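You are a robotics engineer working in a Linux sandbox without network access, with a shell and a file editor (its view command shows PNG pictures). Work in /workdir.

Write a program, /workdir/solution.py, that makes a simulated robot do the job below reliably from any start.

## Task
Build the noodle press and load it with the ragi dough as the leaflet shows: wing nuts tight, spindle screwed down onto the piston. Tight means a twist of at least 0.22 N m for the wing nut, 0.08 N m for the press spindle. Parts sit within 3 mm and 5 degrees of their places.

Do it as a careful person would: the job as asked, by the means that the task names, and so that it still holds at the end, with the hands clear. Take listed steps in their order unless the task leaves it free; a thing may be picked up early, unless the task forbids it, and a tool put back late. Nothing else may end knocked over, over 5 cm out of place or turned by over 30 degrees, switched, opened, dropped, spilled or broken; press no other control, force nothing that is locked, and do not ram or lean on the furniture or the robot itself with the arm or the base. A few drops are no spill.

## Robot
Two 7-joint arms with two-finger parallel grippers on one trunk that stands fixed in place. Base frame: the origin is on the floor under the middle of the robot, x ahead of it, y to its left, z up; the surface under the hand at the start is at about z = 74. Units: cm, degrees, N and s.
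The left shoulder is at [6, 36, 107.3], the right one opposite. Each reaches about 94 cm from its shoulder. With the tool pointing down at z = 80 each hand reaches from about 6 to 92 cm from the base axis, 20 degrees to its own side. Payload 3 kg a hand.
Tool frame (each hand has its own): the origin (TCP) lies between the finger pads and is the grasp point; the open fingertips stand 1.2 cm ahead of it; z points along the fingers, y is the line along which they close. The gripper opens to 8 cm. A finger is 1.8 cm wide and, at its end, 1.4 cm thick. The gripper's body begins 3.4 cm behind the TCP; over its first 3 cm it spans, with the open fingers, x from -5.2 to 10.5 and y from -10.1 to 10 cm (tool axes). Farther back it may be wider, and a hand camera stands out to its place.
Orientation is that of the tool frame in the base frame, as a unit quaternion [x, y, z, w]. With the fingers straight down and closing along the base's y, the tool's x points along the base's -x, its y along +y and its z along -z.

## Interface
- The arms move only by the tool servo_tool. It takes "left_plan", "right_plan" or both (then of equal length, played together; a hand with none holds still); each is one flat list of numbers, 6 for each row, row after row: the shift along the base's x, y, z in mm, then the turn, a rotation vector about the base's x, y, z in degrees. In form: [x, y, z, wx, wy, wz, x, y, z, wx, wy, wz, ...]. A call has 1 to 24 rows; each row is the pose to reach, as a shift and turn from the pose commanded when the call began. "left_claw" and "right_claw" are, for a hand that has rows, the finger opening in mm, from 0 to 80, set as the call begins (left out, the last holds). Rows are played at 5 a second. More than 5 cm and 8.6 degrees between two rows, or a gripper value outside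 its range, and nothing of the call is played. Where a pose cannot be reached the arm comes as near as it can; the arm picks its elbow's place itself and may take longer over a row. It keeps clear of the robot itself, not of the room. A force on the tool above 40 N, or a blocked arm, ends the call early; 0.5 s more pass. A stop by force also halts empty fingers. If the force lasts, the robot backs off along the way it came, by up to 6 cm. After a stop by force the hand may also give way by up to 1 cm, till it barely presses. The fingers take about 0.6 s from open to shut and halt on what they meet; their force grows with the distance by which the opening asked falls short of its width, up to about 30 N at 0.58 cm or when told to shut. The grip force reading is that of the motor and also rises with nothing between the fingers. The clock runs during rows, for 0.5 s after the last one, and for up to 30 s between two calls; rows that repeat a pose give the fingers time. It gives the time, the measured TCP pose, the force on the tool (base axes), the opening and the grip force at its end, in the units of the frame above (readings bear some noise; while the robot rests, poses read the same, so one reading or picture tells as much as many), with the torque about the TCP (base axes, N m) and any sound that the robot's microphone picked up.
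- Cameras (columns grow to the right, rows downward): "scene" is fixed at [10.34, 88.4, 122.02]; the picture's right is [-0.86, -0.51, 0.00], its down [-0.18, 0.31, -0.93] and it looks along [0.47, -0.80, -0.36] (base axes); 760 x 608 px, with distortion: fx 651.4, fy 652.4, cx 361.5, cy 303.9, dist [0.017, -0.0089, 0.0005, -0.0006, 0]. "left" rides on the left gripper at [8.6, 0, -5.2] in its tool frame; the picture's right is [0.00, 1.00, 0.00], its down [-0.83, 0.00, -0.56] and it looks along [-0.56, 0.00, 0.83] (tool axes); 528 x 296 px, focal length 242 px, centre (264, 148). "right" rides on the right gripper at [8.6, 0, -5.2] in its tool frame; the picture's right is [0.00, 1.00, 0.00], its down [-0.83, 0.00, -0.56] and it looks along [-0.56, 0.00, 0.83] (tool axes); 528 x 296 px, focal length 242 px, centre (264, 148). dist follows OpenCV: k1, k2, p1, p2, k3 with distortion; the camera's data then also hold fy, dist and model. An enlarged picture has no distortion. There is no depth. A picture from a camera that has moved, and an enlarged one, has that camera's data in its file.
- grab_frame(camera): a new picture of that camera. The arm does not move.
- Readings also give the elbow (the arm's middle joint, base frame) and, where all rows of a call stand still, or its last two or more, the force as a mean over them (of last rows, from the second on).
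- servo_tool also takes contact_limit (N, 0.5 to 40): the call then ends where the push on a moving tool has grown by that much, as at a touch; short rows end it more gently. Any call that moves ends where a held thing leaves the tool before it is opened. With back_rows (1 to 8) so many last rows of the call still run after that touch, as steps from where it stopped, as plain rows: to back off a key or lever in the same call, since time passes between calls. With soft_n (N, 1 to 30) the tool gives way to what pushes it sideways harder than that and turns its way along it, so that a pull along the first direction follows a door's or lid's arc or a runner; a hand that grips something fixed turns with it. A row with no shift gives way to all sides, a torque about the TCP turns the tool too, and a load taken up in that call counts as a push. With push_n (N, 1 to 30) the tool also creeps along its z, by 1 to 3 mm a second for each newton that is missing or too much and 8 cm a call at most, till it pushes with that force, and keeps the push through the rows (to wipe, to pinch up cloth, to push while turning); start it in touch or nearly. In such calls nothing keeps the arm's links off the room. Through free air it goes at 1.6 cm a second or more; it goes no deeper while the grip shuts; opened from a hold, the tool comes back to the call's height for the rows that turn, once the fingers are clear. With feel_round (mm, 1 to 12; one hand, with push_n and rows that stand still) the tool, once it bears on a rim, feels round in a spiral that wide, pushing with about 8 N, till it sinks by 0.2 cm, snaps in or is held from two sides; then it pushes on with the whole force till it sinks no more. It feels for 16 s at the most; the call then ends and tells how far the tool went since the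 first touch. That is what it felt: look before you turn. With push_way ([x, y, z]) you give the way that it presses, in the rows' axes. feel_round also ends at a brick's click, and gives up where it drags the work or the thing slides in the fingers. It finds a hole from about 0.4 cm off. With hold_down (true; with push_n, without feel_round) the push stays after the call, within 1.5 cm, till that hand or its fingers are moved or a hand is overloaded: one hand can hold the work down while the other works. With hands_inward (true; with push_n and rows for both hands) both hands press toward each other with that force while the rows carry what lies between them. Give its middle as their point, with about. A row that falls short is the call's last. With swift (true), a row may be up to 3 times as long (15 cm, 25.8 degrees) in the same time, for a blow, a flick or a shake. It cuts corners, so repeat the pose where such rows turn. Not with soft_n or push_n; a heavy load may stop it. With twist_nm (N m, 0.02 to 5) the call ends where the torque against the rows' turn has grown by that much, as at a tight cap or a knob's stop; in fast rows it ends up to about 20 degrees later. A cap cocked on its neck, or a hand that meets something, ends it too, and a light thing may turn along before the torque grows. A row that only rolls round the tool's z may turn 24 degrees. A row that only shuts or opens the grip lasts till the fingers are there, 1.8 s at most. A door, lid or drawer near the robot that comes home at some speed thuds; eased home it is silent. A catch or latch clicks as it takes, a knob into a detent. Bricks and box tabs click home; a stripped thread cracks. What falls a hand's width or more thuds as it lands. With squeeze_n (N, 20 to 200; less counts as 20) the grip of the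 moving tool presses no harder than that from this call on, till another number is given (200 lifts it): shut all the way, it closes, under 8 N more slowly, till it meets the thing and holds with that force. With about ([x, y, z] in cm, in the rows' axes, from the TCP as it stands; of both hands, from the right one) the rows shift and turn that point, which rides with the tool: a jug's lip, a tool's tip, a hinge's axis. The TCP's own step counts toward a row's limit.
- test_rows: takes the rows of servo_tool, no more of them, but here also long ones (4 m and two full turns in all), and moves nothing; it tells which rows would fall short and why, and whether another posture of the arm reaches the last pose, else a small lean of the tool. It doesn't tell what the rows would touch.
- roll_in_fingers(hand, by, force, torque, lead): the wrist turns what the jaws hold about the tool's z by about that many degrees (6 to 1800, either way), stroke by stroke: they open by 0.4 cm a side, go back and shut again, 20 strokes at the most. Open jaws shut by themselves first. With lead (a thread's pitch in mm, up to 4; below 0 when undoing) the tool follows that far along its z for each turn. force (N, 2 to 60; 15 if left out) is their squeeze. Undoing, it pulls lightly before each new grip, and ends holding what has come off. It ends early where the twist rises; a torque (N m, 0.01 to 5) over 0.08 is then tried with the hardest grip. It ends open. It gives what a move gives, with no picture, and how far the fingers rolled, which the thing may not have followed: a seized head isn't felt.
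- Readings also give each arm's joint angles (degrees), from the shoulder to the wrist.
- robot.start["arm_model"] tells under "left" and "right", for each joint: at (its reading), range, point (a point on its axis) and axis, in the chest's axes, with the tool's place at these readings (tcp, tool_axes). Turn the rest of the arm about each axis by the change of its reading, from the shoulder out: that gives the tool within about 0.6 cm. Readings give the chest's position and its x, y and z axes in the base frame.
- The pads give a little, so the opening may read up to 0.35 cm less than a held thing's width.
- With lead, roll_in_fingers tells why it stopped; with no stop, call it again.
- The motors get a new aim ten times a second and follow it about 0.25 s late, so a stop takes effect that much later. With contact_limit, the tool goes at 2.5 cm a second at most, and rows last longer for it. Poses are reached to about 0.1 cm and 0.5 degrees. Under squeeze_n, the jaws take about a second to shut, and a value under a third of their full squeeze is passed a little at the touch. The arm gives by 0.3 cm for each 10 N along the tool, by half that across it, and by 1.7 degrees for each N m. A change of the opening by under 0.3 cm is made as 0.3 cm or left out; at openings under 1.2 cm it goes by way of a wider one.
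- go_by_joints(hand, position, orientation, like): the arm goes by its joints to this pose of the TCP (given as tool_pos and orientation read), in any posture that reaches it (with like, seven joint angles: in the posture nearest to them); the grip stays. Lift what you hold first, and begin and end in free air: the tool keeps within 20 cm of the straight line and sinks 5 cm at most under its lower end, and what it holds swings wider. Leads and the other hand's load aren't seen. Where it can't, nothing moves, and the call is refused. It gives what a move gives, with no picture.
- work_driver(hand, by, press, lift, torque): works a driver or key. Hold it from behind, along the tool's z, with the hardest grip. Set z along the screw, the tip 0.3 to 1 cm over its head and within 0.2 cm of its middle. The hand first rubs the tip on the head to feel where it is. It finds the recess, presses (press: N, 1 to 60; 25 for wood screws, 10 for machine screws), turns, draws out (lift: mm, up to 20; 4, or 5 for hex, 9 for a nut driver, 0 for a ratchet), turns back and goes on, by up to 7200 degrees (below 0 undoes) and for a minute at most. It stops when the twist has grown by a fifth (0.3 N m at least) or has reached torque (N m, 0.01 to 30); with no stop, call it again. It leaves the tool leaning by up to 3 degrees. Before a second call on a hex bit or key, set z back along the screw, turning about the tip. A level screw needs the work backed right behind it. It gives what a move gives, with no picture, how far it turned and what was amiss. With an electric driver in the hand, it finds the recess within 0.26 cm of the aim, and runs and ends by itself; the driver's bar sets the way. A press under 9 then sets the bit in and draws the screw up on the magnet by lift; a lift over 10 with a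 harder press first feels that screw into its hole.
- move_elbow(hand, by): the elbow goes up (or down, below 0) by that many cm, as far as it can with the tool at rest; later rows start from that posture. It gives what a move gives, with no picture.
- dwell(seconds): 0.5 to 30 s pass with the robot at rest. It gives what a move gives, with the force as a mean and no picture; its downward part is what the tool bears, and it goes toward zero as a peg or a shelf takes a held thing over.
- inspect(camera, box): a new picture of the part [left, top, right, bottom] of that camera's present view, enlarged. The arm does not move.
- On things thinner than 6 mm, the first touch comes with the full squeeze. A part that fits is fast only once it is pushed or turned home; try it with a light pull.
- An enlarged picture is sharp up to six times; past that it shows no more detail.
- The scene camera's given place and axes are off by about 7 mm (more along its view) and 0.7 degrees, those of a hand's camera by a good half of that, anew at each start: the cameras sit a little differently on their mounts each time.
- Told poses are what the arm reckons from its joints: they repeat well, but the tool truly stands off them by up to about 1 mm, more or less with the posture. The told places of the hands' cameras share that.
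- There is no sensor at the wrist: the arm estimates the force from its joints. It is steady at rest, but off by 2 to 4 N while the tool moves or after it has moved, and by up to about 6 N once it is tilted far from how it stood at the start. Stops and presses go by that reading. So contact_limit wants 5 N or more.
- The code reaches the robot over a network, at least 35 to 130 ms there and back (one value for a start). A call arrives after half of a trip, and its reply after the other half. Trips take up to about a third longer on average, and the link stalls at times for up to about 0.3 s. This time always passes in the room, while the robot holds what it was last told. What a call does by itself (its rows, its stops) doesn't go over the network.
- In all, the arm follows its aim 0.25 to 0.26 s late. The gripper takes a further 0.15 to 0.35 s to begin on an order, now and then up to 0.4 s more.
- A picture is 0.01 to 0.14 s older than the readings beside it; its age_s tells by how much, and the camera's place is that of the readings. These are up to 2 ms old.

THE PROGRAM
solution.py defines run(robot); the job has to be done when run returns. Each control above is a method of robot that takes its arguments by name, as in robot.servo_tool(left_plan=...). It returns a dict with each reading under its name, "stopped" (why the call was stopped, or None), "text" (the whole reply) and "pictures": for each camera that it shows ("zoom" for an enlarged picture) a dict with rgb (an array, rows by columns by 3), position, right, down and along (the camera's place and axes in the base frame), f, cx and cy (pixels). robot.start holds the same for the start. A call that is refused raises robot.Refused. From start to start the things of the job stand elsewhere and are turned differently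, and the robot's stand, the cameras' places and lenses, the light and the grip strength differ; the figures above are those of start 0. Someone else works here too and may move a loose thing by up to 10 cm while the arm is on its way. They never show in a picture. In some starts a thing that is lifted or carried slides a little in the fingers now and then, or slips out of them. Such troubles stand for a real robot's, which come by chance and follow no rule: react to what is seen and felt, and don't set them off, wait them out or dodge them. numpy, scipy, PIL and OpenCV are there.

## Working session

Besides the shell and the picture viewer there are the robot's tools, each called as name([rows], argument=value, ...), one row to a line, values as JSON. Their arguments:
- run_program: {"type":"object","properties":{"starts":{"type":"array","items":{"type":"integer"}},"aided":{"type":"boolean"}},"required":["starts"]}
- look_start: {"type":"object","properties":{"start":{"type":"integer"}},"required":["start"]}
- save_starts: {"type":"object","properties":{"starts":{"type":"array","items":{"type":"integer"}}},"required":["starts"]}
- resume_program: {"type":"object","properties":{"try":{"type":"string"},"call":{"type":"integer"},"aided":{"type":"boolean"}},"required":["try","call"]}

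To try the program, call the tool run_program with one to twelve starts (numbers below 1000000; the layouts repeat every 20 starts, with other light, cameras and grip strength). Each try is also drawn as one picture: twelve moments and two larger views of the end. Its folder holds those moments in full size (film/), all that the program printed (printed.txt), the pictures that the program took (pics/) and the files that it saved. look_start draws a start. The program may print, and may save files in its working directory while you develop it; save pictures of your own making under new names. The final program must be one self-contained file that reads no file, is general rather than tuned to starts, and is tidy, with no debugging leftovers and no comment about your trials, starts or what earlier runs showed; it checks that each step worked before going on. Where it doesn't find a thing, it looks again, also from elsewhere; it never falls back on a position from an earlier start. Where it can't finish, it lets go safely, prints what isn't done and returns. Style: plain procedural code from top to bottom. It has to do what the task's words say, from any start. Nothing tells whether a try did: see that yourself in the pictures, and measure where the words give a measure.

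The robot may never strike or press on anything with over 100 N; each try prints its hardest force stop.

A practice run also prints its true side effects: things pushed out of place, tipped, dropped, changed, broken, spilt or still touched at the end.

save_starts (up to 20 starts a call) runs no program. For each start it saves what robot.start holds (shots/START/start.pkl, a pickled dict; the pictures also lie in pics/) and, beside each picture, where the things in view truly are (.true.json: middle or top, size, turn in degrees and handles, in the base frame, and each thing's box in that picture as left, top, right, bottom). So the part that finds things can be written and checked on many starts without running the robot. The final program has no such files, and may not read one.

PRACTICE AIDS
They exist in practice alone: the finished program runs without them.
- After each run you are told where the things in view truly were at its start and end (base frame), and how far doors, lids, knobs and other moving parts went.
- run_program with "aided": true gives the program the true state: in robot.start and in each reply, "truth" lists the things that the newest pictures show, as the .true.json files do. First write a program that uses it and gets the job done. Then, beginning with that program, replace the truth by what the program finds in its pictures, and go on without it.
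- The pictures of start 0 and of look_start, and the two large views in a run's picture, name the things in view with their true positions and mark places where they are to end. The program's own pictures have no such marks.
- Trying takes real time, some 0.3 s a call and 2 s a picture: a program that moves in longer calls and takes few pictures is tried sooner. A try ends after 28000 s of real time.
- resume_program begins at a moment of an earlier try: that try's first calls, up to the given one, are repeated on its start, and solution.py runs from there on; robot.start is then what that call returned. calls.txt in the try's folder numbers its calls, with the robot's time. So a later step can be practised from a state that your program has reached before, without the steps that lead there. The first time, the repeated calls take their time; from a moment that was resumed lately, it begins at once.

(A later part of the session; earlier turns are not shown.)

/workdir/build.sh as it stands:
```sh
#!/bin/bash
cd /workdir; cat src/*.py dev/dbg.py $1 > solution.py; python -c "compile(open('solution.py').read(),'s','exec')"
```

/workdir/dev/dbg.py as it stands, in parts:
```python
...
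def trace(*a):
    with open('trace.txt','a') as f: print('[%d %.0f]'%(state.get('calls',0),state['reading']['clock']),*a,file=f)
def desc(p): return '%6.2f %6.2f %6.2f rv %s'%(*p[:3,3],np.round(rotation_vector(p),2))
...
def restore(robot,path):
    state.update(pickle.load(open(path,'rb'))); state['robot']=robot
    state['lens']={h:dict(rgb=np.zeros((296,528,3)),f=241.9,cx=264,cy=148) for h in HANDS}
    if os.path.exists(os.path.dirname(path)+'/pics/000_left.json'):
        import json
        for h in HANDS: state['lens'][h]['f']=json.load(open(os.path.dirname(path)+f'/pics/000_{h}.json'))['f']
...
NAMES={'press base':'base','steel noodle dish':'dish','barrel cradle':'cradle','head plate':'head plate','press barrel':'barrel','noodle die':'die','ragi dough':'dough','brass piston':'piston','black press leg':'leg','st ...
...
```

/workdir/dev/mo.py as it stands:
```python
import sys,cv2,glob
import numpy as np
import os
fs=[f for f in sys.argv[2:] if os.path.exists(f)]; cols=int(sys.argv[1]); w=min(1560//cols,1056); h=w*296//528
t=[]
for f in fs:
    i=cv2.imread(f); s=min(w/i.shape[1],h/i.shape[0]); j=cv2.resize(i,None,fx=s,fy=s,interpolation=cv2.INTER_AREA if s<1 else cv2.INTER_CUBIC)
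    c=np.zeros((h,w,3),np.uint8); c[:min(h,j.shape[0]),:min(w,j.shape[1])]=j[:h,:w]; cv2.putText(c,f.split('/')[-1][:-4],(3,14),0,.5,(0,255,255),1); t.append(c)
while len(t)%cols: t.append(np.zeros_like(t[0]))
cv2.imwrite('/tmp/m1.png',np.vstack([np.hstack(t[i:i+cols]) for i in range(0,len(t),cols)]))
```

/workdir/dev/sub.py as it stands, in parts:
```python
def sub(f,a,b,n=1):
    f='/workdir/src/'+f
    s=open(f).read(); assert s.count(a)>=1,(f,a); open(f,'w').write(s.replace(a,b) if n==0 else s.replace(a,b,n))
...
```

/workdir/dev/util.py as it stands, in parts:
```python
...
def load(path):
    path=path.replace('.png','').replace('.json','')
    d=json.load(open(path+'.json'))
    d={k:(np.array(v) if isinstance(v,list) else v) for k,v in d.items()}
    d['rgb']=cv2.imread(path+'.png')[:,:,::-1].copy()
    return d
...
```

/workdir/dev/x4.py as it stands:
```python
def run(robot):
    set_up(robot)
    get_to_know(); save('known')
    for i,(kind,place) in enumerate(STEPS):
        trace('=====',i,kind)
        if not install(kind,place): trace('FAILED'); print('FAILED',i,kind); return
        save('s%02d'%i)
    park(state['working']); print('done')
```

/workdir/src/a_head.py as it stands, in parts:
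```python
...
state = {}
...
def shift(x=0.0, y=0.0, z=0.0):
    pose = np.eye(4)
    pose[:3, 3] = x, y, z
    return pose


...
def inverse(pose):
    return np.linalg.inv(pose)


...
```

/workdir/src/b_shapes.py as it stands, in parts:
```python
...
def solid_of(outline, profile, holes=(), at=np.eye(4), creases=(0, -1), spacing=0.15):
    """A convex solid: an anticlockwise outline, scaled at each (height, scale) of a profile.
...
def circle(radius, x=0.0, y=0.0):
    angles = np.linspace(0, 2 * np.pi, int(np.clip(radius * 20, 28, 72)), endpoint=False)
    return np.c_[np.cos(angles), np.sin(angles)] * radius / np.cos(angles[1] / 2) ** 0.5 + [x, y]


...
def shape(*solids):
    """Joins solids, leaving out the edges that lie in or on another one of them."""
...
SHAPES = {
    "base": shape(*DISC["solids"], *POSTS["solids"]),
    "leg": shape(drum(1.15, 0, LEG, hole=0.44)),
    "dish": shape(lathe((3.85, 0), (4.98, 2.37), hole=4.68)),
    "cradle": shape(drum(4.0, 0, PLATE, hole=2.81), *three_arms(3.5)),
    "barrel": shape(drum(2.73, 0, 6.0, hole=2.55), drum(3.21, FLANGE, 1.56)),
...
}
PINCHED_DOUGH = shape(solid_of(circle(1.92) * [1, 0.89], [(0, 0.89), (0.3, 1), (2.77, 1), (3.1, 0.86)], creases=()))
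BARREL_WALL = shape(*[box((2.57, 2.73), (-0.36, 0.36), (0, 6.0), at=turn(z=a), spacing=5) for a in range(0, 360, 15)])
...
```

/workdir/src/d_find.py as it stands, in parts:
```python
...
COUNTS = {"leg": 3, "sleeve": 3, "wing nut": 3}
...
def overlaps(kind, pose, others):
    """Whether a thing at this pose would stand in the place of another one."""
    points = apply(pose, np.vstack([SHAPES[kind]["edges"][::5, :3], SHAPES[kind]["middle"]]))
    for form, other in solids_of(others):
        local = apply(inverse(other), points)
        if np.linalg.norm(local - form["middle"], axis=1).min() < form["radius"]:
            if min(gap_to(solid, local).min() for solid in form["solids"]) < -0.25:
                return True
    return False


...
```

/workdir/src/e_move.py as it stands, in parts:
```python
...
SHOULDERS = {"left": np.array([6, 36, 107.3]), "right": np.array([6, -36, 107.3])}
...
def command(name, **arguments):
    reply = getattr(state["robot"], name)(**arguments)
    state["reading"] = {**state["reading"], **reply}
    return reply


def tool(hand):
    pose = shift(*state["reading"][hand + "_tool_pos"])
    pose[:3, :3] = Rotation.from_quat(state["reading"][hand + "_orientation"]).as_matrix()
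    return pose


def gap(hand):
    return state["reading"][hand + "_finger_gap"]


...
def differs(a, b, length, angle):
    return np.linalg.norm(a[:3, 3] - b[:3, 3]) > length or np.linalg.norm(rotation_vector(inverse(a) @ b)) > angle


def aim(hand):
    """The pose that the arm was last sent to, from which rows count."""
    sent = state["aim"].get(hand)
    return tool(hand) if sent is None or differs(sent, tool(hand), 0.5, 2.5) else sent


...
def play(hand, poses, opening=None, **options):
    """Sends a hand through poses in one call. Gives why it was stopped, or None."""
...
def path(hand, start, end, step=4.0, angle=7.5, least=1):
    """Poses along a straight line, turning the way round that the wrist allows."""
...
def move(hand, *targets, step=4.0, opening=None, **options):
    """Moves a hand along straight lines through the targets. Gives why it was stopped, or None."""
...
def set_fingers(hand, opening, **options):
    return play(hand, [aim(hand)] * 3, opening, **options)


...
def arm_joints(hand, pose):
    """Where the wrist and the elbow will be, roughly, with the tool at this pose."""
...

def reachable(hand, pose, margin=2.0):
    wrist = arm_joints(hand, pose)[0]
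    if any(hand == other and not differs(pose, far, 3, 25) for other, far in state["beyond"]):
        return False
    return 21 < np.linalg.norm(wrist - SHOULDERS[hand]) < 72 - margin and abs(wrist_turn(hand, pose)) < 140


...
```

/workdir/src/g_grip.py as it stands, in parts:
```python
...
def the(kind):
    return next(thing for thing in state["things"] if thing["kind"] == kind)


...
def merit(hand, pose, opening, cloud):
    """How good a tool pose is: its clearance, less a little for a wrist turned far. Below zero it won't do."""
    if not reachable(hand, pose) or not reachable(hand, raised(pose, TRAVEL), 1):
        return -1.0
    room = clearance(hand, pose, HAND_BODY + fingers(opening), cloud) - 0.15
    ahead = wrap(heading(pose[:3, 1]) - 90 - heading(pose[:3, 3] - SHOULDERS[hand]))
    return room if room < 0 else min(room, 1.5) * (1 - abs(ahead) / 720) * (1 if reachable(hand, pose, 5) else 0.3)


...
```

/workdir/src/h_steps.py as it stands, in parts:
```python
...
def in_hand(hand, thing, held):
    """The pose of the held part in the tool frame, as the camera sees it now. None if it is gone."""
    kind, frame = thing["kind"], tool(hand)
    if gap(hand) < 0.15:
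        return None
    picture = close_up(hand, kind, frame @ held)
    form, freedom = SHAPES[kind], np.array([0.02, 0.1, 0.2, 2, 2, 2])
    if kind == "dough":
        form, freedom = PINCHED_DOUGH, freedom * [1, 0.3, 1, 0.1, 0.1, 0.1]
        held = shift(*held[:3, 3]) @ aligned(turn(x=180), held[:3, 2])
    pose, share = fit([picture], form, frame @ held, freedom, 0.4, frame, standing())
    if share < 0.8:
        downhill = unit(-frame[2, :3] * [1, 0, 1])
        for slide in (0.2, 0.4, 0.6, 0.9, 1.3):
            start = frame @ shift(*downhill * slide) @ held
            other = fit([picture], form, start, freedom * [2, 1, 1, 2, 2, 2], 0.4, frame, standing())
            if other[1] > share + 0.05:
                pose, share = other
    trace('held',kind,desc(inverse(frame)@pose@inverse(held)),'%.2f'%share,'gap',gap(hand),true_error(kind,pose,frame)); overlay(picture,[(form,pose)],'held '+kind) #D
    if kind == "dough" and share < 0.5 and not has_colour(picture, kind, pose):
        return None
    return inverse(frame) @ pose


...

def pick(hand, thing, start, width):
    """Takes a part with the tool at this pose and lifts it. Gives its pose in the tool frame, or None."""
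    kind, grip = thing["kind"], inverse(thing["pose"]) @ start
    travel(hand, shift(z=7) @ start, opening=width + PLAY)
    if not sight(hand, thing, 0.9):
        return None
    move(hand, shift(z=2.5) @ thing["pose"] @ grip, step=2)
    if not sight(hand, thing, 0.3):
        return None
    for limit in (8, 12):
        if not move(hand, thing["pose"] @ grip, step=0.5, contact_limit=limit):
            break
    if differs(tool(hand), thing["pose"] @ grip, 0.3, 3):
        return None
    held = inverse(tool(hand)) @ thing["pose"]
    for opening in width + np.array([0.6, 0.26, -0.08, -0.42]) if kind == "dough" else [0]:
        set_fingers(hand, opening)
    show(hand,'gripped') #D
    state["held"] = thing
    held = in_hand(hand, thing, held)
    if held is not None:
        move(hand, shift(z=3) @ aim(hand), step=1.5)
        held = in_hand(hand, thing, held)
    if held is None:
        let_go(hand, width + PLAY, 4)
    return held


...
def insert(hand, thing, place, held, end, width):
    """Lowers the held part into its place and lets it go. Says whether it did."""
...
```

```bash
cd /workdir && sed -n '115,132p;205,240p' runs/028_start7/trace.txt | cut -c1-220; ls runs/028_start4/ | grep -i dough | head -20; grep -n "elbow" runs/028_start7/trace.txt | head
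```

```text
[280 387] seated die  -0.04  -0.05  -0.04 rv [ 0.01 -0.15  0.05] 0.93
[280 387] saved s06 at call 280
[280 387] ===== 7 dough
[285 391] sight dough   0.10  -0.02  -0.03 rv [-0.02  0.02  1.06] 0.96
[287 392] sight dough   0.03  -0.02  -0.01 rv [-0.03  0.03  0.68] 0.99
[292 400] STOP stopped in row 3 (left hand): the held thing left the tool; the commanded pose is now the measured o
[292 400] gripped p [49.74 -2.76 77.08] rv [ -0.23   0.12 -44.05] F [-0.2, 1.5, 0.2] Tz 0.13 gap 3.42 1.5
[293 400] held dough  -0.01  -0.06  -0.00 rv [0.09 0.01 0.  ] 1.00 gap 3.42 TRUE err [-0.   -0.06  0.01] in tool [ 0.   -0.05  1.18] tilt 0/0.1
[295 401] held dough  -0.01   0.00  -0.02 rv [ 0.    0.01 -0.  ] 0.99 gap 3.42 TRUE err [ 0.03 -0.02 -0.05] in tool [ 0.03 -0.01  1.11] tilt 0/0.1
[298 406] held dough  -0.01  -0.02  -0.00 rv [0.03 0.02 0.01] 0.93 gap 3.42 TRUE err [ 0.02 -0.08  0.01] in tool [ 0.01 -0.09  1.16] tilt 0/0.1
[300 406] press   0.01  -0.01  -0.01 rv [-0.02  0.02  0.08] 0.85
[301 407] err [ 0.02 -0.02  0.44] [ 0.14 -0.15 -0.01]
[303 411] down 0.03 p [65.6  15.68 88.27] rv [  0.    -0.11 -15.63] F [0.0, 2.2, 0.2] Tz 0.18 gap 3.42 1.8
[306 414] seated dough   0.01  -0.07  -0.14 rv [-0.76  0.29 -0.02] 0.86
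[306 414] saved s07 at call 306
[306 414] ===== 8 piston
[311 418] sight piston   0.17   0.03  -0.10 rv [-0.02  0.04 -0.76] 0.97
[313 420] sight piston   0.09  -0.02  -0.07 rv [ 0.   -0.   -0.58] 0.98
[462 617] held head plate  -0.01  -0.00   0.01 rv [-0.11  0.04 -0.18] 0.95 gap 3.38 TRUE err [-2.47 -1.52 -0.  ] in tool [-1.69 -0.05  1.13] tilt 0/0.2
[464 617] press   0.05  -0.10  -0.00 rv [ 0.    0.02 -0.21] 0.82
[465 618] err [-0.08  0.09  0.38] [ 0.09 -0.13  0.41]
[466 621] STOP stopped in row 11 (left hand): the force on the tool changed by as much as was asked; the commanded 
[468 623] down 0.03 p [65.56 15.78 90.47] rv [-0.11 -0.34 -0.23] F [0.6, 2.9, -4.2] Tz 0.16 gap 3.38 40.6
[471 626] seated head plate   0.04   0.07  -0.06 rv [-0.    0.19  0.29] 0.91
[471 626] saved s12 at call 471
[471 626] ===== 13 wing nut
[471 626] relay wing nut left cost -0.40 tip 80 spot [ 45.19 -21.06] good 0.14
[476 633] sight wing nut  -0.13  -0.01   0.04 rv [-0.07  0.67 -2.54] 0.92
[478 634] sight wing nut  -0.06  -0.02   0.06 rv [ 0.27 -0.63  0.8 ] 0.95
[489 653] look_for 0 wing nut  58.59 -11.22  74.85 rv [  5.08 124.52 123.65] 0.76
[489 653] LOOKED wing nut True near [ 58.69 -11.23  74.95] est [ 58.7  -10.13  74.84] 90 [([51.7, 18.8, 74.9], 90), ([58.8, -10.2, 74.9], 90)]
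[489 653] relay wing nut left cost -0.39 tip 80 spot [ 45.19 -21.06] good 0.15
[495 666] sight wing nut  -0.13   0.03  -0.05 rv [0.15 0.64 0.57] 0.95
[497 668] sight wing nut   0.00   0.05   0.08 rv [ 0.27 -0.69  0.3 ] 0.94
[508 685] look_for 0 wing nut  58.57 -11.23  74.86 rv [  5.71 124.65 123.84] 0.74
[508 685] look_for 0 wing nut  58.34 -12.76  74.80 rv [  4.02 122.95 122.47] 0.30
[508 685] look_for 0 wing nut  48.77  -6.98  73.96 rv [ -0.    -0.02 168.54] 0.29
[508 685] look_for 0 wing nut  50.95   1.33  74.85 rv [ 75.8  -53.99 -39.13] 0.26
[508 685] look_for 0 wing nut  53.61  -4.74  74.88 rv [  30.96 -102.87  -98.06] 0.26
[508 685] look_for 0 wing nut  55.64 -10.31  74.89 rv [60.29 81.15 79.73] 0.21
[508 685] look_for 0 wing nut  60.29  -9.92  74.03 rv [ 0.    0.   -1.53] 0.21
[508 685] look_for 0 wing nut  46.89   0.99  74.82 rv [72.9  59.16 47.22] 0.14
[508 685] look_for 0 wing nut  52.18  -6.87  74.86 rv [ 46.68 -92.55 -87.82] 0.14
[557 731] look_for 1 wing nut  58.55 -11.23  74.88 rv [  6.36 124.66 123.51] 0.80
[557 731] look_for 1 wing nut  50.82  19.58  74.88 rv [84.41 38.1  36.71] 0.76
[557 731] LOOKED wing nut True near [ 58.71 -11.31  74.85] est [51.64 18.85 74.87] 90 [([51.7, 18.8, 74.9], 90), ([58.8, -10.2, 74.9], 90)]
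[557 731] relay wing nut right cost -0.39 tip 80 spot [ 45.19 -21.06] good 0.17
[563 752] sight wing nut  -0.08   0.08  -0.04 rv [ 0.18  1.52 -0.51] 0.93
[565 753] sight wing nut  -0.01   0.01   0.24 rv [ 0.41 -1.68  1.62] 0.91
[567 757] gripped p [48.54 12.74 75.69] rv [ 13.93 -21.32  70.86] F [0.9, 1.2, 0.1] Tz 0.18 gap 4.03 41.1
[568 757] held wing nut   0.00   0.06  -0.07 rv [-0.37  0.68  0.  ] 0.82 gap 4.03 TRUE err [-5.62 -1.15  2.5 ] in tool [-5.84 -1.08  3.47] tilt 90/89.8
[570 758] held wing nut   0.00   0.00  -0.00 rv [-0.36 -0.96  0.9 ] 0.88 gap 4.03 TRUE err [-4.43 -1.16  5.23] in tool [-4.67 -1.09  6.19] tilt 90/89.2
[572 765] elbow [27.4, -16.61, 122.41] [ 31.92 -27.47 125.32]
[573 766]    > move_elbow right hand out of reach, approached as far as the arm can: row 1
o0289_sight_dough.jpg
o0291_sight_dough.jpg
o0297_held_dough.jpg
o0317_sight_dough.jpg
o0319_sight_dough.jpg
o0325_held_dough.jpg
o0327_held_dough.jpg
o0347_sight_dough.jpg
o0365_sight_dough.jpg
o0367_sight_dough.jpg
o0373_held_dough.jpg
o0375_held_dough.jpg
o0395_sight_dough.jpg
o0397_sight_dough.jpg
o0403_held_dough.jpg
o0405_held_dough.jpg
o0409_held_dough.jpg
o0481_sight_dough.jpg
o0483_sight_dough.jpg
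o0489_held_dough.jpg
239:[572 765] elbow [27.4, -16.61, 122.41] [ 31.92 -27.47 125.32]
240:[573 766]    > move_elbow right hand out of reach, approached as far as the arm can: row 1
291:[720 1003] elbow [36.01, -39.29, 119.91] [ 32.06 -25.99 124.32]
292:[721 1005]    > move_elbow right hand out of reach, approached as far as the arm can: row 1
297:[732 1022] elbow [30.11, 20.89, 123.4] [ 21.82  14.5  126.19]
298:[733 1024]    > move_elbow left hand out of reach, approached as far as the arm can: row 1
```

```bash
cd /workdir && sed -n '290,300p' runs/028_start4/calls.txt | cut -c1-260; ls runs/028_start4/pics | sed -n '1,3p'; ls runs/028_start4/pics | grep -E "^(29[0-9])" 
```

```text
290 401.7 s servo_tool
291 401.8 s inspect
292 403.8 s servo_tool
293 405.2 s servo_tool
294 406.4 s servo_tool
295 407.6 s servo_tool
296 408.7 s servo_tool
297 408.8 s inspect
298 410.3 s servo_tool
299 411.4 s servo_tool
300 413.7 s servo_tool
000_left.json
000_left.png
000_right.json
293_zoom.json
293_zoom.png
298_zoom.json
298_zoom.png
```

```bash
cd /workdir && python dev/mo.py 2 runs/028_start4/o0291_sight_dough.jpg runs/028_start4/o0297_held_dough.jpg runs/028_start4/o0319_sight_dough.jpg runs/028_start7/o0293_held_dough.jpg; ls runs/028_start4 | grep -v "^o0" ; grep -h "gripped" runs/0*/trace.txt | awk '{print $(NF-1), $NF}' | awk '$1>2.5 && $1<3.9 && $2<25' | sort | uniq -c; grep -c "held thing left" runs/0*/trace.txt | grep -v ":0"
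```

```text
calls.txt
film
film.png
known.pkl
pics
printed.txt
s00.pkl
s01.pkl
s02.pkl
s03.pkl
s04.pkl
s05.pkl
s06.pkl
solution.py
trace.txt
      1 2.78 12.8
      1 2.85 10.0
      1 3.28 3.1
      1 3.36 2.5
      1 3.39 0.5
      1 3.39 0.7
      1 3.39 2.3
      1 3.42 0.3
      1 3.42 0.4
      2 3.42 0.6
      1 3.42 1.5
      1 3.42 1.9
      1 3.42 2.0
runs/013_start7/trace.txt:1
runs/014_start7/trace.txt:1
runs/015_start7/trace.txt:2
runs/017_start4/trace.txt:1
runs/020_start4/trace.txt:1
runs/025_start4/trace.txt:1
runs/026_start4/trace.txt:1
runs/026_start7/trace.txt:3
runs/028_start4/trace.txt:2
runs/028_start7/trace.txt:1
```

View /tmp/m1.png

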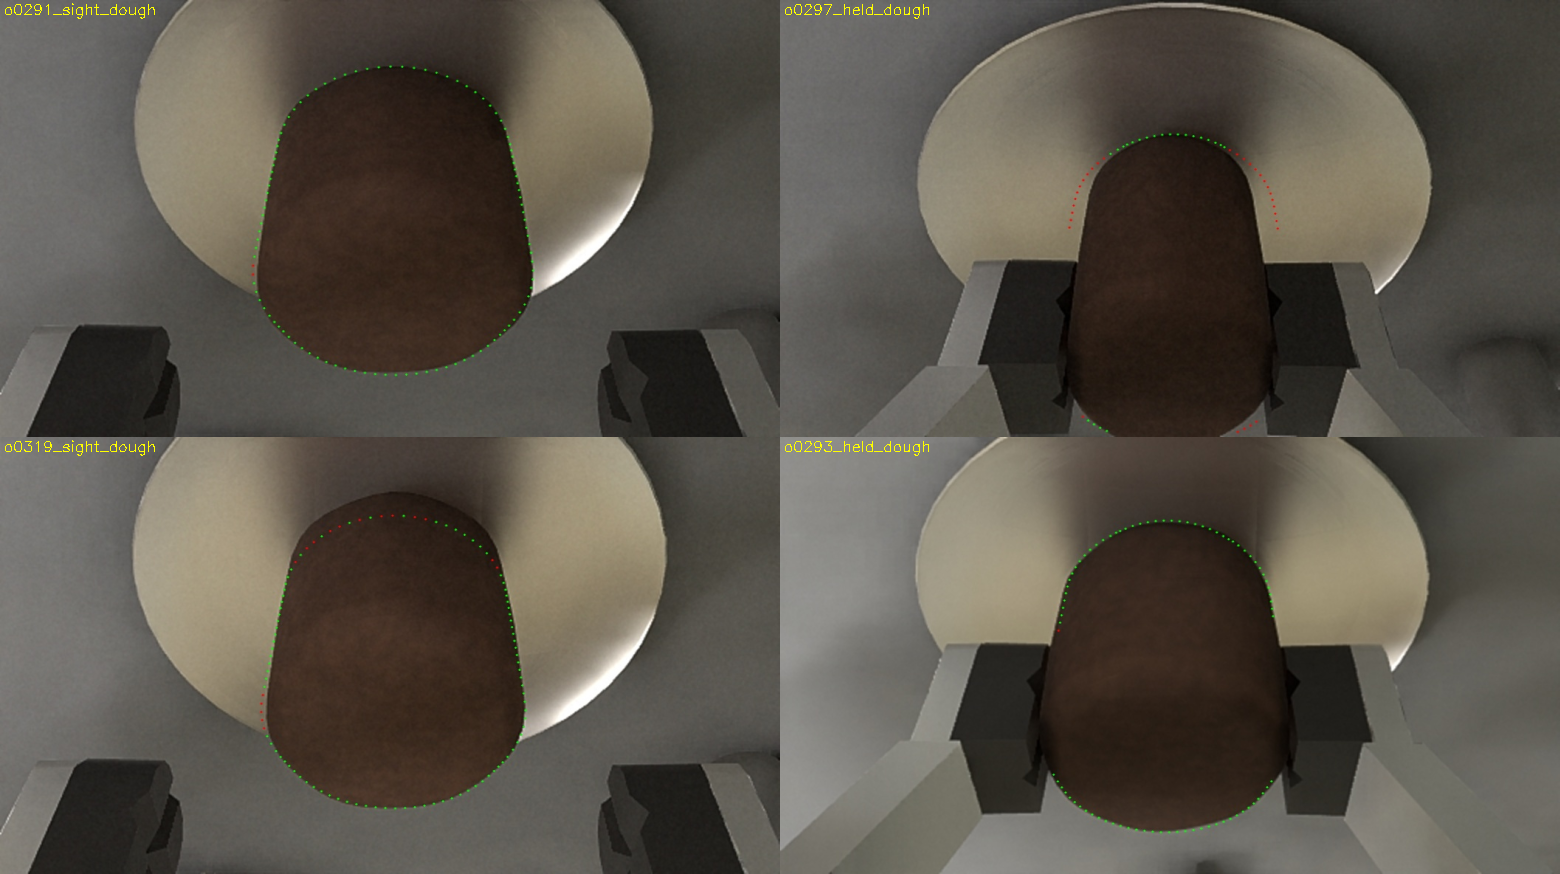

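```bash
cd /workdir && grep -B3 -A1 "gripped.*gap \(2.85\|3.28\|3.36\)" runs/0*/trace.txt | cut -c1-220; grep -A1 "held thing left" runs/0*/trace.txt | cut -c1-200; ls dev; grep -l dough dev/x*.py
```

```text
runs/013_start7/trace.txt-[212 315] sight dough   0.13  -0.05  -0.11 rv [-0.03  0.02  0.4 ] 0.96
runs/013_start7/trace.txt-[214 316] sight dough   0.02  -0.02  -0.15 rv [-0.03  0.03  0.51] 0.98
runs/013_start7/trace.txt-[216 320] STOP stopped in row 3 (left hand): the held thing left the tool; the commanded pose is now the measured o
runs/013_start7/trace.txt:[216 320] gripped p [49.68 -2.6  77.37] rv [  0.12  -0.23 -43.43] F [-0.7, 1.2, 1.9] Tz -0.01 gap 2.85 10.0
runs/013_start7/trace.txt-[217 320] held dough   0.07   0.32   0.16 rv [-1.77  0.07 -0.08] 0.59
--
runs/017_start4/trace.txt-[309 434] ===== 12 head plate
runs/017_start4/trace.txt-[311 439] sight head plate   0.02  -0.05   0.06 rv [-0.01  0.02  0.04] 0.98
runs/017_start4/trace.txt-[313 441] sight head plate  -0.03   0.01   0.09 rv [-0.    0.01 -0.02] 0.97
runs/017_start4/trace.txt:[315 444] gripped p [58.23 63.52 76.06] rv [-0.23  0.   21.32] F [1.5, 0.1, 2.0] Tz 0.05 gap 3.36 37.3
runs/017_start4/trace.txt-[316 444] held head plate   0.10   0.02  -0.11 rv [0.01 0.03 0.01] 0.93
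--
runs/025_start4/trace.txt-[204 319] sight dough   0.15  -0.05  -0.03 rv [-0.05  0.04  4.69] 1.00
runs/025_start4/trace.txt-[206 320] sight dough  -0.00  -0.02  -0.02 rv [-0.03  0.05 -3.2 ] 0.98
runs/025_start4/trace.txt-[211 328] STOP stopped in row 3 (left hand): the held thing left the tool; the commanded pose is now the measured o
runs/025_start4/trace.txt:[211 328] gripped p [31.58  6.41 77.15] rv [  0.12   0.24 -45.43] F [1.1, 0.2, 1.6] Tz 0.02 gap 3.36 2.5
runs/025_start4/trace.txt-[212 328] held dough  -0.00  -0.00   0.17 rv [ 0.14 -0.27  0.  ] 0.52 gap 3.36 TRUE err [-0.02  0.02 -0.04] in tool [-0.03  0.01  1.25] tilt 0/0.3
--
runs/026_start4/trace.txt-[203 319] sight dough   0.17  -0.01  -0.03 rv [-0.05  0.04  4.55] 0.99
runs/026_start4/trace.txt-[205 320] sight dough   0.01  -0.00  -0.04 rv [-0.03  0.05 -3.28] 0.98
runs/026_start4/trace.txt-[210 327] STOP stopped in row 2 (left hand): the held thing left the tool; the commanded pose is now the measured o
runs/026_start4/trace.txt:[210 327] gripped p [31.59  6.55 77.16] rv [ -0.12  -0.12 -45.9 ] F [0.9, -0.1, 1.3] Tz 0.04 gap 3.28 3.1
runs/026_start4/trace.txt-[211 327] held dough  -0.04   0.02   0.04 rv [-0.06 -0.08 -0.  ] 0.90 gap 3.28 TRUE err [-0.02  0.03  0.08] in tool [-0.11  0.05  1.26] tilt 0/0.1
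runs/013_start7/trace.txt:[216 320] STOP stopped in row 3 (left hand): the held thing left the tool; the commanded pose is now the measured o
runs/013_start7/trace.txt-[216 320] gripped p [49.68 -2.6  77.37] rv [  0.12  -0.23 -43.43] F [-0.7, 1.2, 1.9] Tz -0.01 gap 2.85 10.0
--
runs/014_start7/trace.txt:[235 336] STOP stopped in row 3 (left hand): the held thing left the tool; the commanded pose is now the measured o
runs/014_start7/trace.txt-[235 336] ask 3.56 p [49.66 -2.58 77.21] rv [  0.12  -0.12 -43.33] F [0.2, 0.5, 0.1] Tz 0.11 gap 3.34 3.8
--
runs/015_start7/trace.txt:[219 323] STOP stopped in row 3 (left hand): the held thing left the tool; the commanded pose is now the measured o
runs/015_start7/trace.txt-[219 323] closing p [49.68 -2.62 77.26] rv [  0.12  -0.23 -43.43] F [0.1, 1.8, 0.1] Tz 0.19 gap 3.42 2.1
--
runs/015_start7/trace.txt:[275 387] STOP stopped in row 3 (left hand): the held thing left the tool; the commanded pose is now the measured o
runs/015_start7/trace.txt-[277 391] held sleeve  -0.00   0.00   0.00 rv [-0. -0. -0.] 0.00
--
runs/017_start4/trace.txt:[220 329] STOP stopped in row 3 (left hand): the held thing left the tool; the commanded pose is now the measured o
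runs/017_start4/trace.txt-[220 329] gripped p [31.54  6.4  77.25] rv [ -0.23  -0.47 -41.94] F [1.3, -0.4, 1.8] Tz 0.12 gap 3.39 2.3
--
runs/020_start4/trace.txt:[511 700] STOP stopped in row 1 (left hand): the held thing left the tool; the commanded pose is now the measured o
runs/020_start4/trace.txt-[511 700] more14 dz -0.73 j7 -203 yaw -111.1 F [0.8, -3.8, 1.2] Tz 0.0 gap 1.62
--
runs/025_start4/trace.txt:[211 328] STOP stopped in row 3 (left hand): the held thing left the tool; the commanded pose is now the measured o
runs/025_start4/trace.txt-[211 328] gripped p [31.58  6.41 77.15] rv [  0.12   0.24 -45.43] F [1.1, 0.2, 1.6] Tz 0.02 gap 3.36 2.5
--
runs/026_start4/trace.txt:[210 327] STOP stopped in row 2 (left hand): the held thing left the tool; the commanded pose is now the measured o
runs/026_start4/trace.txt-[210 327] gripped p [31.59  6.55 77.16] rv [ -0.12  -0.12 -45.9 ] F [0.9, -0.1, 1.3] Tz 0.04 gap 3.28 3.1
--
runs/026_start7/trace.txt:[238 362] STOP stopped in row 3 (left hand): the held thing left the tool; the commanded pose is now the measured o
runs/026_start7/trace.txt-[238 362] gripped p [49.73 -2.67 77.08] rv [  0.12   0.47 -44.41] F [-0.9, 1.2, 0.2] Tz 0.14 gap 3.42 1.9
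--
runs/026_start7/trace.txt:[356 522] STOP stopped in row 14 (right hand): the held thing left the tool; the commanded pose is now the measured
runs/026_start7/trace.txt-[356 522]    > heard: thud
--
runs/026_start7/trace.txt:[392 589] STOP stopped in row 12 (left hand): the held thing left the tool; the commanded pose is now the measured 
runs/026_start7/trace.txt-[392 589]    > heard: thud, thud
--
runs/028_start4/trace.txt:[123 184] STOP stopped in row 19 (left hand): the held thing left the tool; the commanded pose is now the measured 
runs/028_start4/trace.txt-[134 197] look_for 0 leg  59.25  10.58  74.01 rv [ 0.01 -0.11 12.22] 0.93
--
runs/028_start4/trace.txt:[296 409] STOP stopped in row 2 (left hand): the held thing left the tool; the commanded pose is now the measured o
runs/028_start4/trace.txt-[296 409] gripped p [31.7   6.31 77.05] rv [  0.12  -0.23 -41.69] F [1.6, -0.7, 2.1] Tz 0.14 gap 2.78 12.8
--
runs/028_start7/trace.txt:[292 400] STOP stopped in row 3 (left hand): the held thing left the tool; the commanded pose is now the measured o
runs/028_start7/trace.txt-[292 400] gripped p [49.74 -2.76 77.08] rv [ -0.23   0.12 -44.05] F [-0.2, 1.5, 0.2] Tz 0.13 gap 3.42 1.5
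base0.py
cal1.py
cal2.npy
cal2.py
cal3.npy
cal3.py
cal4.npy
cal4.py
dbg.py
dims.py
e1.py
e2.py
e3.py
fit0.py
leaf.py
lib.py
mo.py
mos.py
r1.py
s1.py
sub.py
t1.py
t10.py
t11.py
t12.py
t13.py
t2.py
t3.py
t4.py
t5.py
t6.py
t7.py
t8.py
t9.py
util.py
v1.py
v2.py
v3.py
x1.py
x10.py
x11.py
x12.py
x2.py
x3.py
x4.py
x5.py
x6.py
x7.py
x8.py
x9.py
dev/x3.py
```

```bash
cd /workdir && cat > dev/x13.py <<'E'
def run(robot):
    restore(robot,'/workdir/runs/028_start4/s06.pkl'); state['reading']=robot.start; state['calls']=292; state['aim']={}
    h='left'
    def g(tag): trace(tag,gap(h),state['reading'][h+'_finger_force'])
    g('begin')
    r=command('grab_frame',camera='left'); trace(list(r.keys()), r['text'][:300])
    for rep in range(3):
        for o in (4.44,4.1,3.76,3.42):
            play(h,[aim(h)],o); g('ask %.2f'%o)
            for k in range(2):
                command('dwell',seconds=0.5); g('   dwell')
        play(h,[aim(h)]*3,5.4); g('open')
E
./build.sh dev/x13.py
```

```text
(no output)
```

resume_program(try="028_start4", call=292)

```text
start 4: the program ran to its end; ended at 449 s after 40 calls; force stops 0; side effects: press dough broken; picture: runs/029_start4/film.png
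truly, at the start (base frame, cm): press base middle [48.0, 25.0, 82.0], turned -90.0 degrees; steel noodle dish middle [31.1, 40.6, 75.2], turned 25.0 degrees; barrel cradle middle [54.7, 43.6, 75.8], turned -84.0 degrees; head plate middle [58.4, 61.8, 75.0], turned -173.0 degrees; press barrel middle [58.3, -0.7, 77.0], turned -36.0 degrees; noodle die middle [29.7, -4.9, 74.6], turned -76.0 degrees; ragi dough middle [31.7, 6.5, 75.9], turned -91.0 degrees; brass piston middle [32.2, 24.2, 75.6], turned 50.0 degrees; black press leg middle [51.3, -17.0, 76.7], turned -45.0 degrees; steel press sleeve middle [48.3, 3.3, 77.1], turned -16.0 degrees; black press leg middle [43.2, -2.1, 76.7], turned 57.0 degrees; steel press sleeve middle [40.5, 8.4, 77.1], turned -57.0 degrees; black press leg middle [55.9, -12.5, 76.7], turned -178.0 degrees; steel press sleeve middle [37.3, -16.4, 77.1], turned 48.0 degrees; wing nut middle [52.1, 10.9, 74.9], turned -21.0 degrees; wing nut middle [49.1, -4.7, 74.9], turned -67.0 degrees
truly, at the end (base frame, cm): press base middle [48.0, 25.0, 82.0], turned -90.0 degrees; steel noodle dish middle [48.0, 24.9, 77.0], turned -10.0 degrees; barrel cradle middle [47.1, 26.5, 81.7], turned 30.0 degrees; head plate middle [58.4, 61.8, 75.0], turned -173.0 degrees; press barrel middle [48.0, 25.0, 83.9], turned -4.0 degrees; ragi dough middle [31.6, 6.4, 75.9], turned -92.0 degrees; brass piston middle [32.2, 24.2, 75.6], turned 50.0 degrees; black press leg middle [44.6, 19.1, 78.5], turned 14.0 degrees; steel press sleeve middle [48.3, 3.3, 77.1], turned -16.0 degrees; black press leg middle [44.6, 30.9, 78.5], turned 107.0 degrees; steel press sleeve middle [40.5, 8.4, 77.1], turned -57.0 degrees; black press leg middle [54.8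, 25.1, 78.5], turned -149.0 degrees; steel press sleeve middle [37.3, -16.4, 77.1], turned 48.0 degrees; wing nut middle [49.1, -4.7, 74.9], turned -67.0 degrees; press spindle middle [41.4, 53.3, 79.0], turned -79.0 degrees; steel saucer middle [31.7, 6.5, 74.5], turned -91.0 degrees
```

```bash
cd /workdir && cut -c1-300 runs/029_start4/trace.txt | paste -sd' ' | sed 's/\[[0-9]* [0-9]*\]//g; s/ask/\nask/g; s/open /\nopen /g'
```

```text
 begin 5.42 0.1  ['stopped', 'text', 'taken', 'pictures'] taken  
ask 4.44 4.44 0.0     dwell 4.44 0.0     dwell 4.44 0.0  
ask 4.10 4.12 0.0     dwell 4.12 0.1     dwell 4.12 0.0  
ask 3.76 3.74 0.1     dwell 3.74 0.1     dwell 3.74 0.6  STOP stopped in row 1 (left hand): the held thing left the tool; the commanded pose is now the measured o  
ask 3.42 2.78 12.2     dwell 3.39 0.3     dwell 3.39 0.3  
open 5.39 0.0  
ask 4.44 4.41 0.1     dwell 4.41 0.0     dwell 4.41 0.1  
ask 4.10 4.09 0.1     dwell 4.09 0.1     dwell 4.09 0.1  
ask 3.76 3.8 0.0     dwell 3.8 0.1     dwell 3.8 0.0  
ask 3.42 3.42 1.0     dwell 3.42 0.7     dwell 3.42 0.6  
open 5.42 0.1  
ask 4.44 4.41 0.0     dwell 4.41 0.0     dwell 4.41 0.0  
ask 4.10 4.12 0.0     dwell 4.12 0.1     dwell 4.12 0.0  
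ask 3.76 3.8 0.1     dwell 3.8 0.1     dwell 3.8 0.1  
ask 3.42 3.42 0.3     dwell 3.42 0.9     dwell 3.42 0.6  
open 5.42 0.0
```

```bash
cd /workdir && cat > dev/x13.py <<'E'
def run(robot):
    restore(robot,'/workdir/runs/028_start4/s06.pkl'); state['reading']=robot.start; state['calls']=292; state['aim']={}
    h='left'; thing=the('dough'); low=aim(h)
    def g(tag): trace(tag,gap(h),state['reading'][h+'_finger_force'])
    def dz():
        r=command('grab_frame',camera='left')
        trace('z',[t['centre'] for t in state['truth'] if t.get('name')=='ragi dough'])
    for a,o in [(4.0,3.66)]*3+[(3.96,3.62)]*4+[(3.92,3.58)]*4+[(4.6,3.6)]*3+[(3.9,3.54)]*3:
        play(h,[aim(h)]*2,a); g('ask %.2f'%a)
        play(h,[aim(h)],o); g('to %.2f'%o)
        command('dwell',seconds=0.5); g(' ')
        move(h,shift(z=1.5)@low,step=1.5); g('up'); dz()
        move(h,low,step=0.5)
        play(h,[aim(h)]*2,5.0)
E
./build.sh dev/x13.py
```

```text
(no output)
```

resume_program(try="028_start4", call=292, aided=true)

```text
start 4: the program ran to its end; ended at 532 s after 119 calls; force stops 0; side effects: press dough broken; picture: runs/030_start4/film.png
truly, at the start (base frame, cm): press base middle [48.0, 25.0, 82.0], turned -90.0 degrees; steel noodle dish middle [31.1, 40.6, 75.2], turned 25.0 degrees; barrel cradle middle [54.7, 43.6, 75.8], turned -84.0 degrees; head plate middle [58.4, 61.8, 75.0], turned -173.0 degrees; press barrel middle [58.3, -0.7, 77.0], turned -36.0 degrees; noodle die middle [29.7, -4.9, 74.6], turned -76.0 degrees; ragi dough middle [31.7, 6.5, 75.9], turned -91.0 degrees; brass piston middle [32.2, 24.2, 75.6], turned 50.0 degrees; black press leg middle [51.3, -17.0, 76.7], turned -45.0 degrees; steel press sleeve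 middle [48.3, 3.3, 77.1], turned -16.0 degrees; black press leg middle [43.2, -2.1, 76.7], turned 57.0 degrees; steel press sleeve middle [40.5, 8.4, 77.1], turned -57.0 degrees; black press leg middle [55.9, -12.5, 76.7], turned -178.0 degrees; steel press sleeve middle [37.3, -16.4, 77.1], turned 48.0 degrees; wing nut middle [52.1, 10.9, 74.9], turned -21.0 degrees; wing nut middle [49.1, -4.7, 74.9], turned -67.0 degrees
truly, at the end (base frame, cm): press base middle [48.0, 25.0, 82.0], turned -90.0 degrees; steel noodle dish middle [48.0, 24.9, 77.0], turned -10.0 degrees; barrel cradle middle [47.1, 26.5, 81.7], turned 30.0 degrees; head plate middle [58.4, 61.8, 75.0], turned -173.0 degrees; press barrel middle [48.0, 25.0, 83.9], turned -4.0 degrees; ragi dough middle [31.6, 6.4, 75.9], turned -87.0 degrees; brass piston middle [32.2, 24.2, 75.6], turned 50.0 degrees; black press leg middle [44.6, 19.1, 78.5], turned 14.0 degrees; steel press sleeve middle [48.3, 3.3, 77.1], turned -16.0 degrees; black press leg middle [44.6, 30.9, 78.5], turned 107.0 degrees; steel press sleeve middle [40.5, 8.4, 77.1], turned -57.0 degrees; black press leg middle [54.8, 25.1, 78.5], turned -149.0 degrees; steel press sleeve middle [37.3, -16.4, 77.1], turned 48.0 degrees; wing nut middle [52.1, 10.9, 74.9], turned -21.0 degrees; wing nut middle [49.1, -4.7, 74.9], turned -67.0 degrees; wing nut middle [36.7, -3.6, 74.9], turned 59.0 degrees
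```

```bash
cd /workdir && cut -c1-300 runs/030_start4/trace.txt | sed 's/stopped in \(row .\).*/\1/' | paste -sd' ' | sed 's/\[[0-9]* [0-9]*\]//g; s/ask/\nask/g; s/open /\nopen /g'
```

```text
 
ask 4.00 4.03 0.0  STOP row 1  to 3.66 3.65 0.9    3.65 0.6  up 3.65 1.0  z [[31.7, 6.4, 77.4]]  
ask 4.00 3.94 0.0  STOP row 1  to 3.66 3.68 1.3    3.68 0.6  up 3.68 1.0  z [[31.7, 6.4, 77.4]]  
ask 4.00 3.97 0.1  STOP row 1  to 3.66 3.51 1.5    3.51 1.7  up 3.51 1.4  z [[31.6, 6.4, 77.4]]  
ask 3.96 4.0 0.1  STOP row 1  to 3.62 3.62 0.4    3.62 0.9  up 3.62 1.1  z [[31.6, 6.4, 77.5]]  
ask 3.96 3.94 0.0  STOP row 1  to 3.62 3.54 1.9    3.51 1.6  up 3.51 1.1  z [[31.6, 6.4, 77.4]]  
ask 3.96 3.92 0.1  to 3.62 3.65 0.7    3.65 0.5  up 3.65 0.9  z [[31.6, 6.4, 77.5]]  
ask 3.96 3.94 0.0  STOP row 1  to 3.62 3.51 1.6    3.51 1.1  up 3.51 0.9  z [[31.6, 6.4, 77.4]]  
ask 3.92 3.89 0.1  STOP row 1  to 3.58 3.51 1.6    3.51 1.6  up 3.51 1.3  z [[31.7, 6.4, 77.4]]  
ask 3.92 3.89 0.0  STOP row 1  to 3.58 3.48 1.1    3.48 2.3  up 3.48 1.3  z [[31.6, 6.4, 77.5]]  
ask 3.92 3.89 0.1  STOP row 1  to 3.58 3.51 1.6    3.51 1.7  up 3.51 1.0  z [[31.6, 6.4, 77.4]]  
ask 3.92 3.92 0.1  STOP row 1  to 3.58 3.54 1.1    3.54 1.3  up 3.54 1.8  z [[31.6, 6.5, 77.4]]  
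ask 4.60 4.64 0.1  STOP row 1  to 3.60 2.9 10.8    3.65 0.1  up 3.65 0.1  z [[31.6, 6.4, 75.9]]  
ask 4.60 4.64 0.0  to 3.60 3.65 0.0    3.65 0.0  up 3.65 0.1  z [[31.6, 6.4, 75.9]]  
ask 4.60 4.64 0.1  to 3.60 3.65 0.1    3.65 0.1  up 3.65 0.2  z [[31.6, 6.4, 75.9]]  
ask 3.90 3.86 0.0  to 3.54 3.57 0.5    3.57 0.3  up 3.54 0.1  z [[31.7, 6.5, 75.9]]  
ask 3.90 3.86 0.0  to 3.54 3.57 0.1    3.57 0.3  up 3.57 0.1  z [[31.6, 6.5, 75.9]]  
ask 3.90 3.89 0.1  to 3.54 3.57 0.1    3.57 0.0  up 3.57 0.0  z [[31.6, 6.5, 75.9]]
```

```bash
cd /workdir && python - <<'E'
import sys; sys.path.insert(0,'dev')
from sub import *
sub('b_shapes.py','''PINCHED_DOUGH = shape(solid_of(circle(1.92) * [1, 0.89], [(0, 0.89), (0.3, 1), (2.77, 1), (3.1, 0.86)], creases=()))''',
'''PINCHED_DOUGH = shape(solid_of(circle(1.92) * [1, 0.94], [(0, 0.89), (0.3, 1), (2.77, 1), (3.1, 0.86)], creases=()))''')
sub('h_steps.py','''def pick(hand, thing, start, width):''','''def pinch(hand, width):
    """Closes on something soft in short steps, and no farther than it takes to feel it."""
    for opening in width - np.array([0.18, 0.23, 0.28, 0.33]):
        for more in (0.7, 0.34, 0):
            set_fingers(hand, opening + more)
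        squeezes = [command("dwell", seconds=0.5)[hand + "_finger_force"] for _ in range(3)]
        trace('pinch',opening,gap(hand),squeezes) #D
        if np.mean(squeezes) > 0.45:
            break


def pick(hand, thing, start, width):''')
sub('h_steps.py','''    if differs(tool(hand), thing["pose"] @ grip, 0.3, 3):
        return None
''','''    if differs(tool(hand), thing["pose"] @ grip, 0.3, 3):
        trace('short',desc(inverse(thing["pose"] @ grip)@tool(hand)),state['reading'][hand+'_joint angles']) #D
        state["beyond"].append((hand, start))
        return None
''')
sub('h_steps.py','''    for opening in width + np.array([0.6, 0.26, -0.08, -0.42]) if kind == "dough" else [0]:
        set_fingers(hand, opening)
''','''    if kind == "dough":
        pinch(hand, width)
    else:
        set_fingers(hand, 0)
''')
sub('d_find.py','''        if np.linalg.norm(local - form["middle"], axis=1).min() < form["radius"]:''','''        if form is SHAPES[kind] and np.linalg.norm(local[-1] - form["middle"]) < 1.2:
            return True
        if np.linalg.norm(local - form["middle"], axis=1).min() < form["radius"]:''')
sub('g_grip.py','''(1 if reachable(hand, pose, 5) else 0.3)''','''np.clip((spare_reach(hand, pose) - 1.5) / 7, 0.05, 1)''')
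sub('e_move.py','''def reachable(hand, pose, margin=2.0):
    wrist = arm_joints(hand, pose)[0]
''','''def spare_reach(hand, pose):
    return 72 - np.linalg.norm(arm_joints(hand, pose)[0] - SHOULDERS[hand])


def reachable(hand, pose, margin=2.0):
''')
sub('e_move.py','''    return 21 < np.linalg.norm(wrist - SHOULDERS[hand]) < 72 - margin and abs''','''    return margin < spare_reach(hand, pose) < 51 and abs''')
E
cat >> dev/dbg.py <<'E'

_command3=command
def command(name,**k):
    r=_command3(name,**k)
    seen=state.setdefault('seen',{})
    for t in r.get('truth') or []:
        key=t.get('id') or t.get('name'); c=np.array(t['centre'])
        old=seen.setdefault(key,[])
        if not any(np.linalg.norm(c-o)<1.0 for o in old):
            held=state.get('held')
            n=COUNTS.get(NAMES.get(t.get('name')),1)
            if len(old)>=n and not (held and held['kind']==NAMES.get(t.get('name'))) and not (state['things'] and np.linalg.norm(c[:2]-the('base')['pose'][:2,3])<8): trace('MOVED',key,c,t.get('tilt'),'was',old[:3])
            old.append(c)
    return r
E
python - <<'E'
import json,glob
for s in (0,1,2,3,5,9):
    f=glob.glob(f'/workdir/shots/{s}/pics/*scene.true.json')
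    if not f: continue
    d=json.load(open(f[0]))
    d=d if isinstance(d,list) else d.get('things',d)
    if s==0: print(d[0], [t['name'] for t in d])
    print(s,[(t['size']) for t in d if t['name'] in('ragi dough','press spindle')])
E
./build.sh dev/x4.py
```

```text
{'name': 'press base', 'centre': [61.5, 4.6, 82.0], 'size': [17.6, 17.6, 15.9], 'yaw': -84.0, 'tilt': 0, 'foot_top_z': [74.0, 89.9], 'box': [299, 251, 407, 376]} ['press base', 'steel noodle dish', 'barrel cradle', 'head plate', 'press barrel', 'noodle die', 'ragi dough', 'brass piston', 'black press leg', 'steel press sleeve', 'black press leg', 'steel press sleeve', 'black press leg', 'steel press sleeve', 'wing nut', 'wing nut']
0 [[3.9, 3.9, 3.1]]
1 [[3.9, 3.9, 3.1]]
2 [[3.9, 3.9, 3.1]]
3 [[3.9, 3.9, 3.1]]
5 [[3.9, 3.9, 3.1]]
9 [[3.9, 3.9, 3.1]]
```

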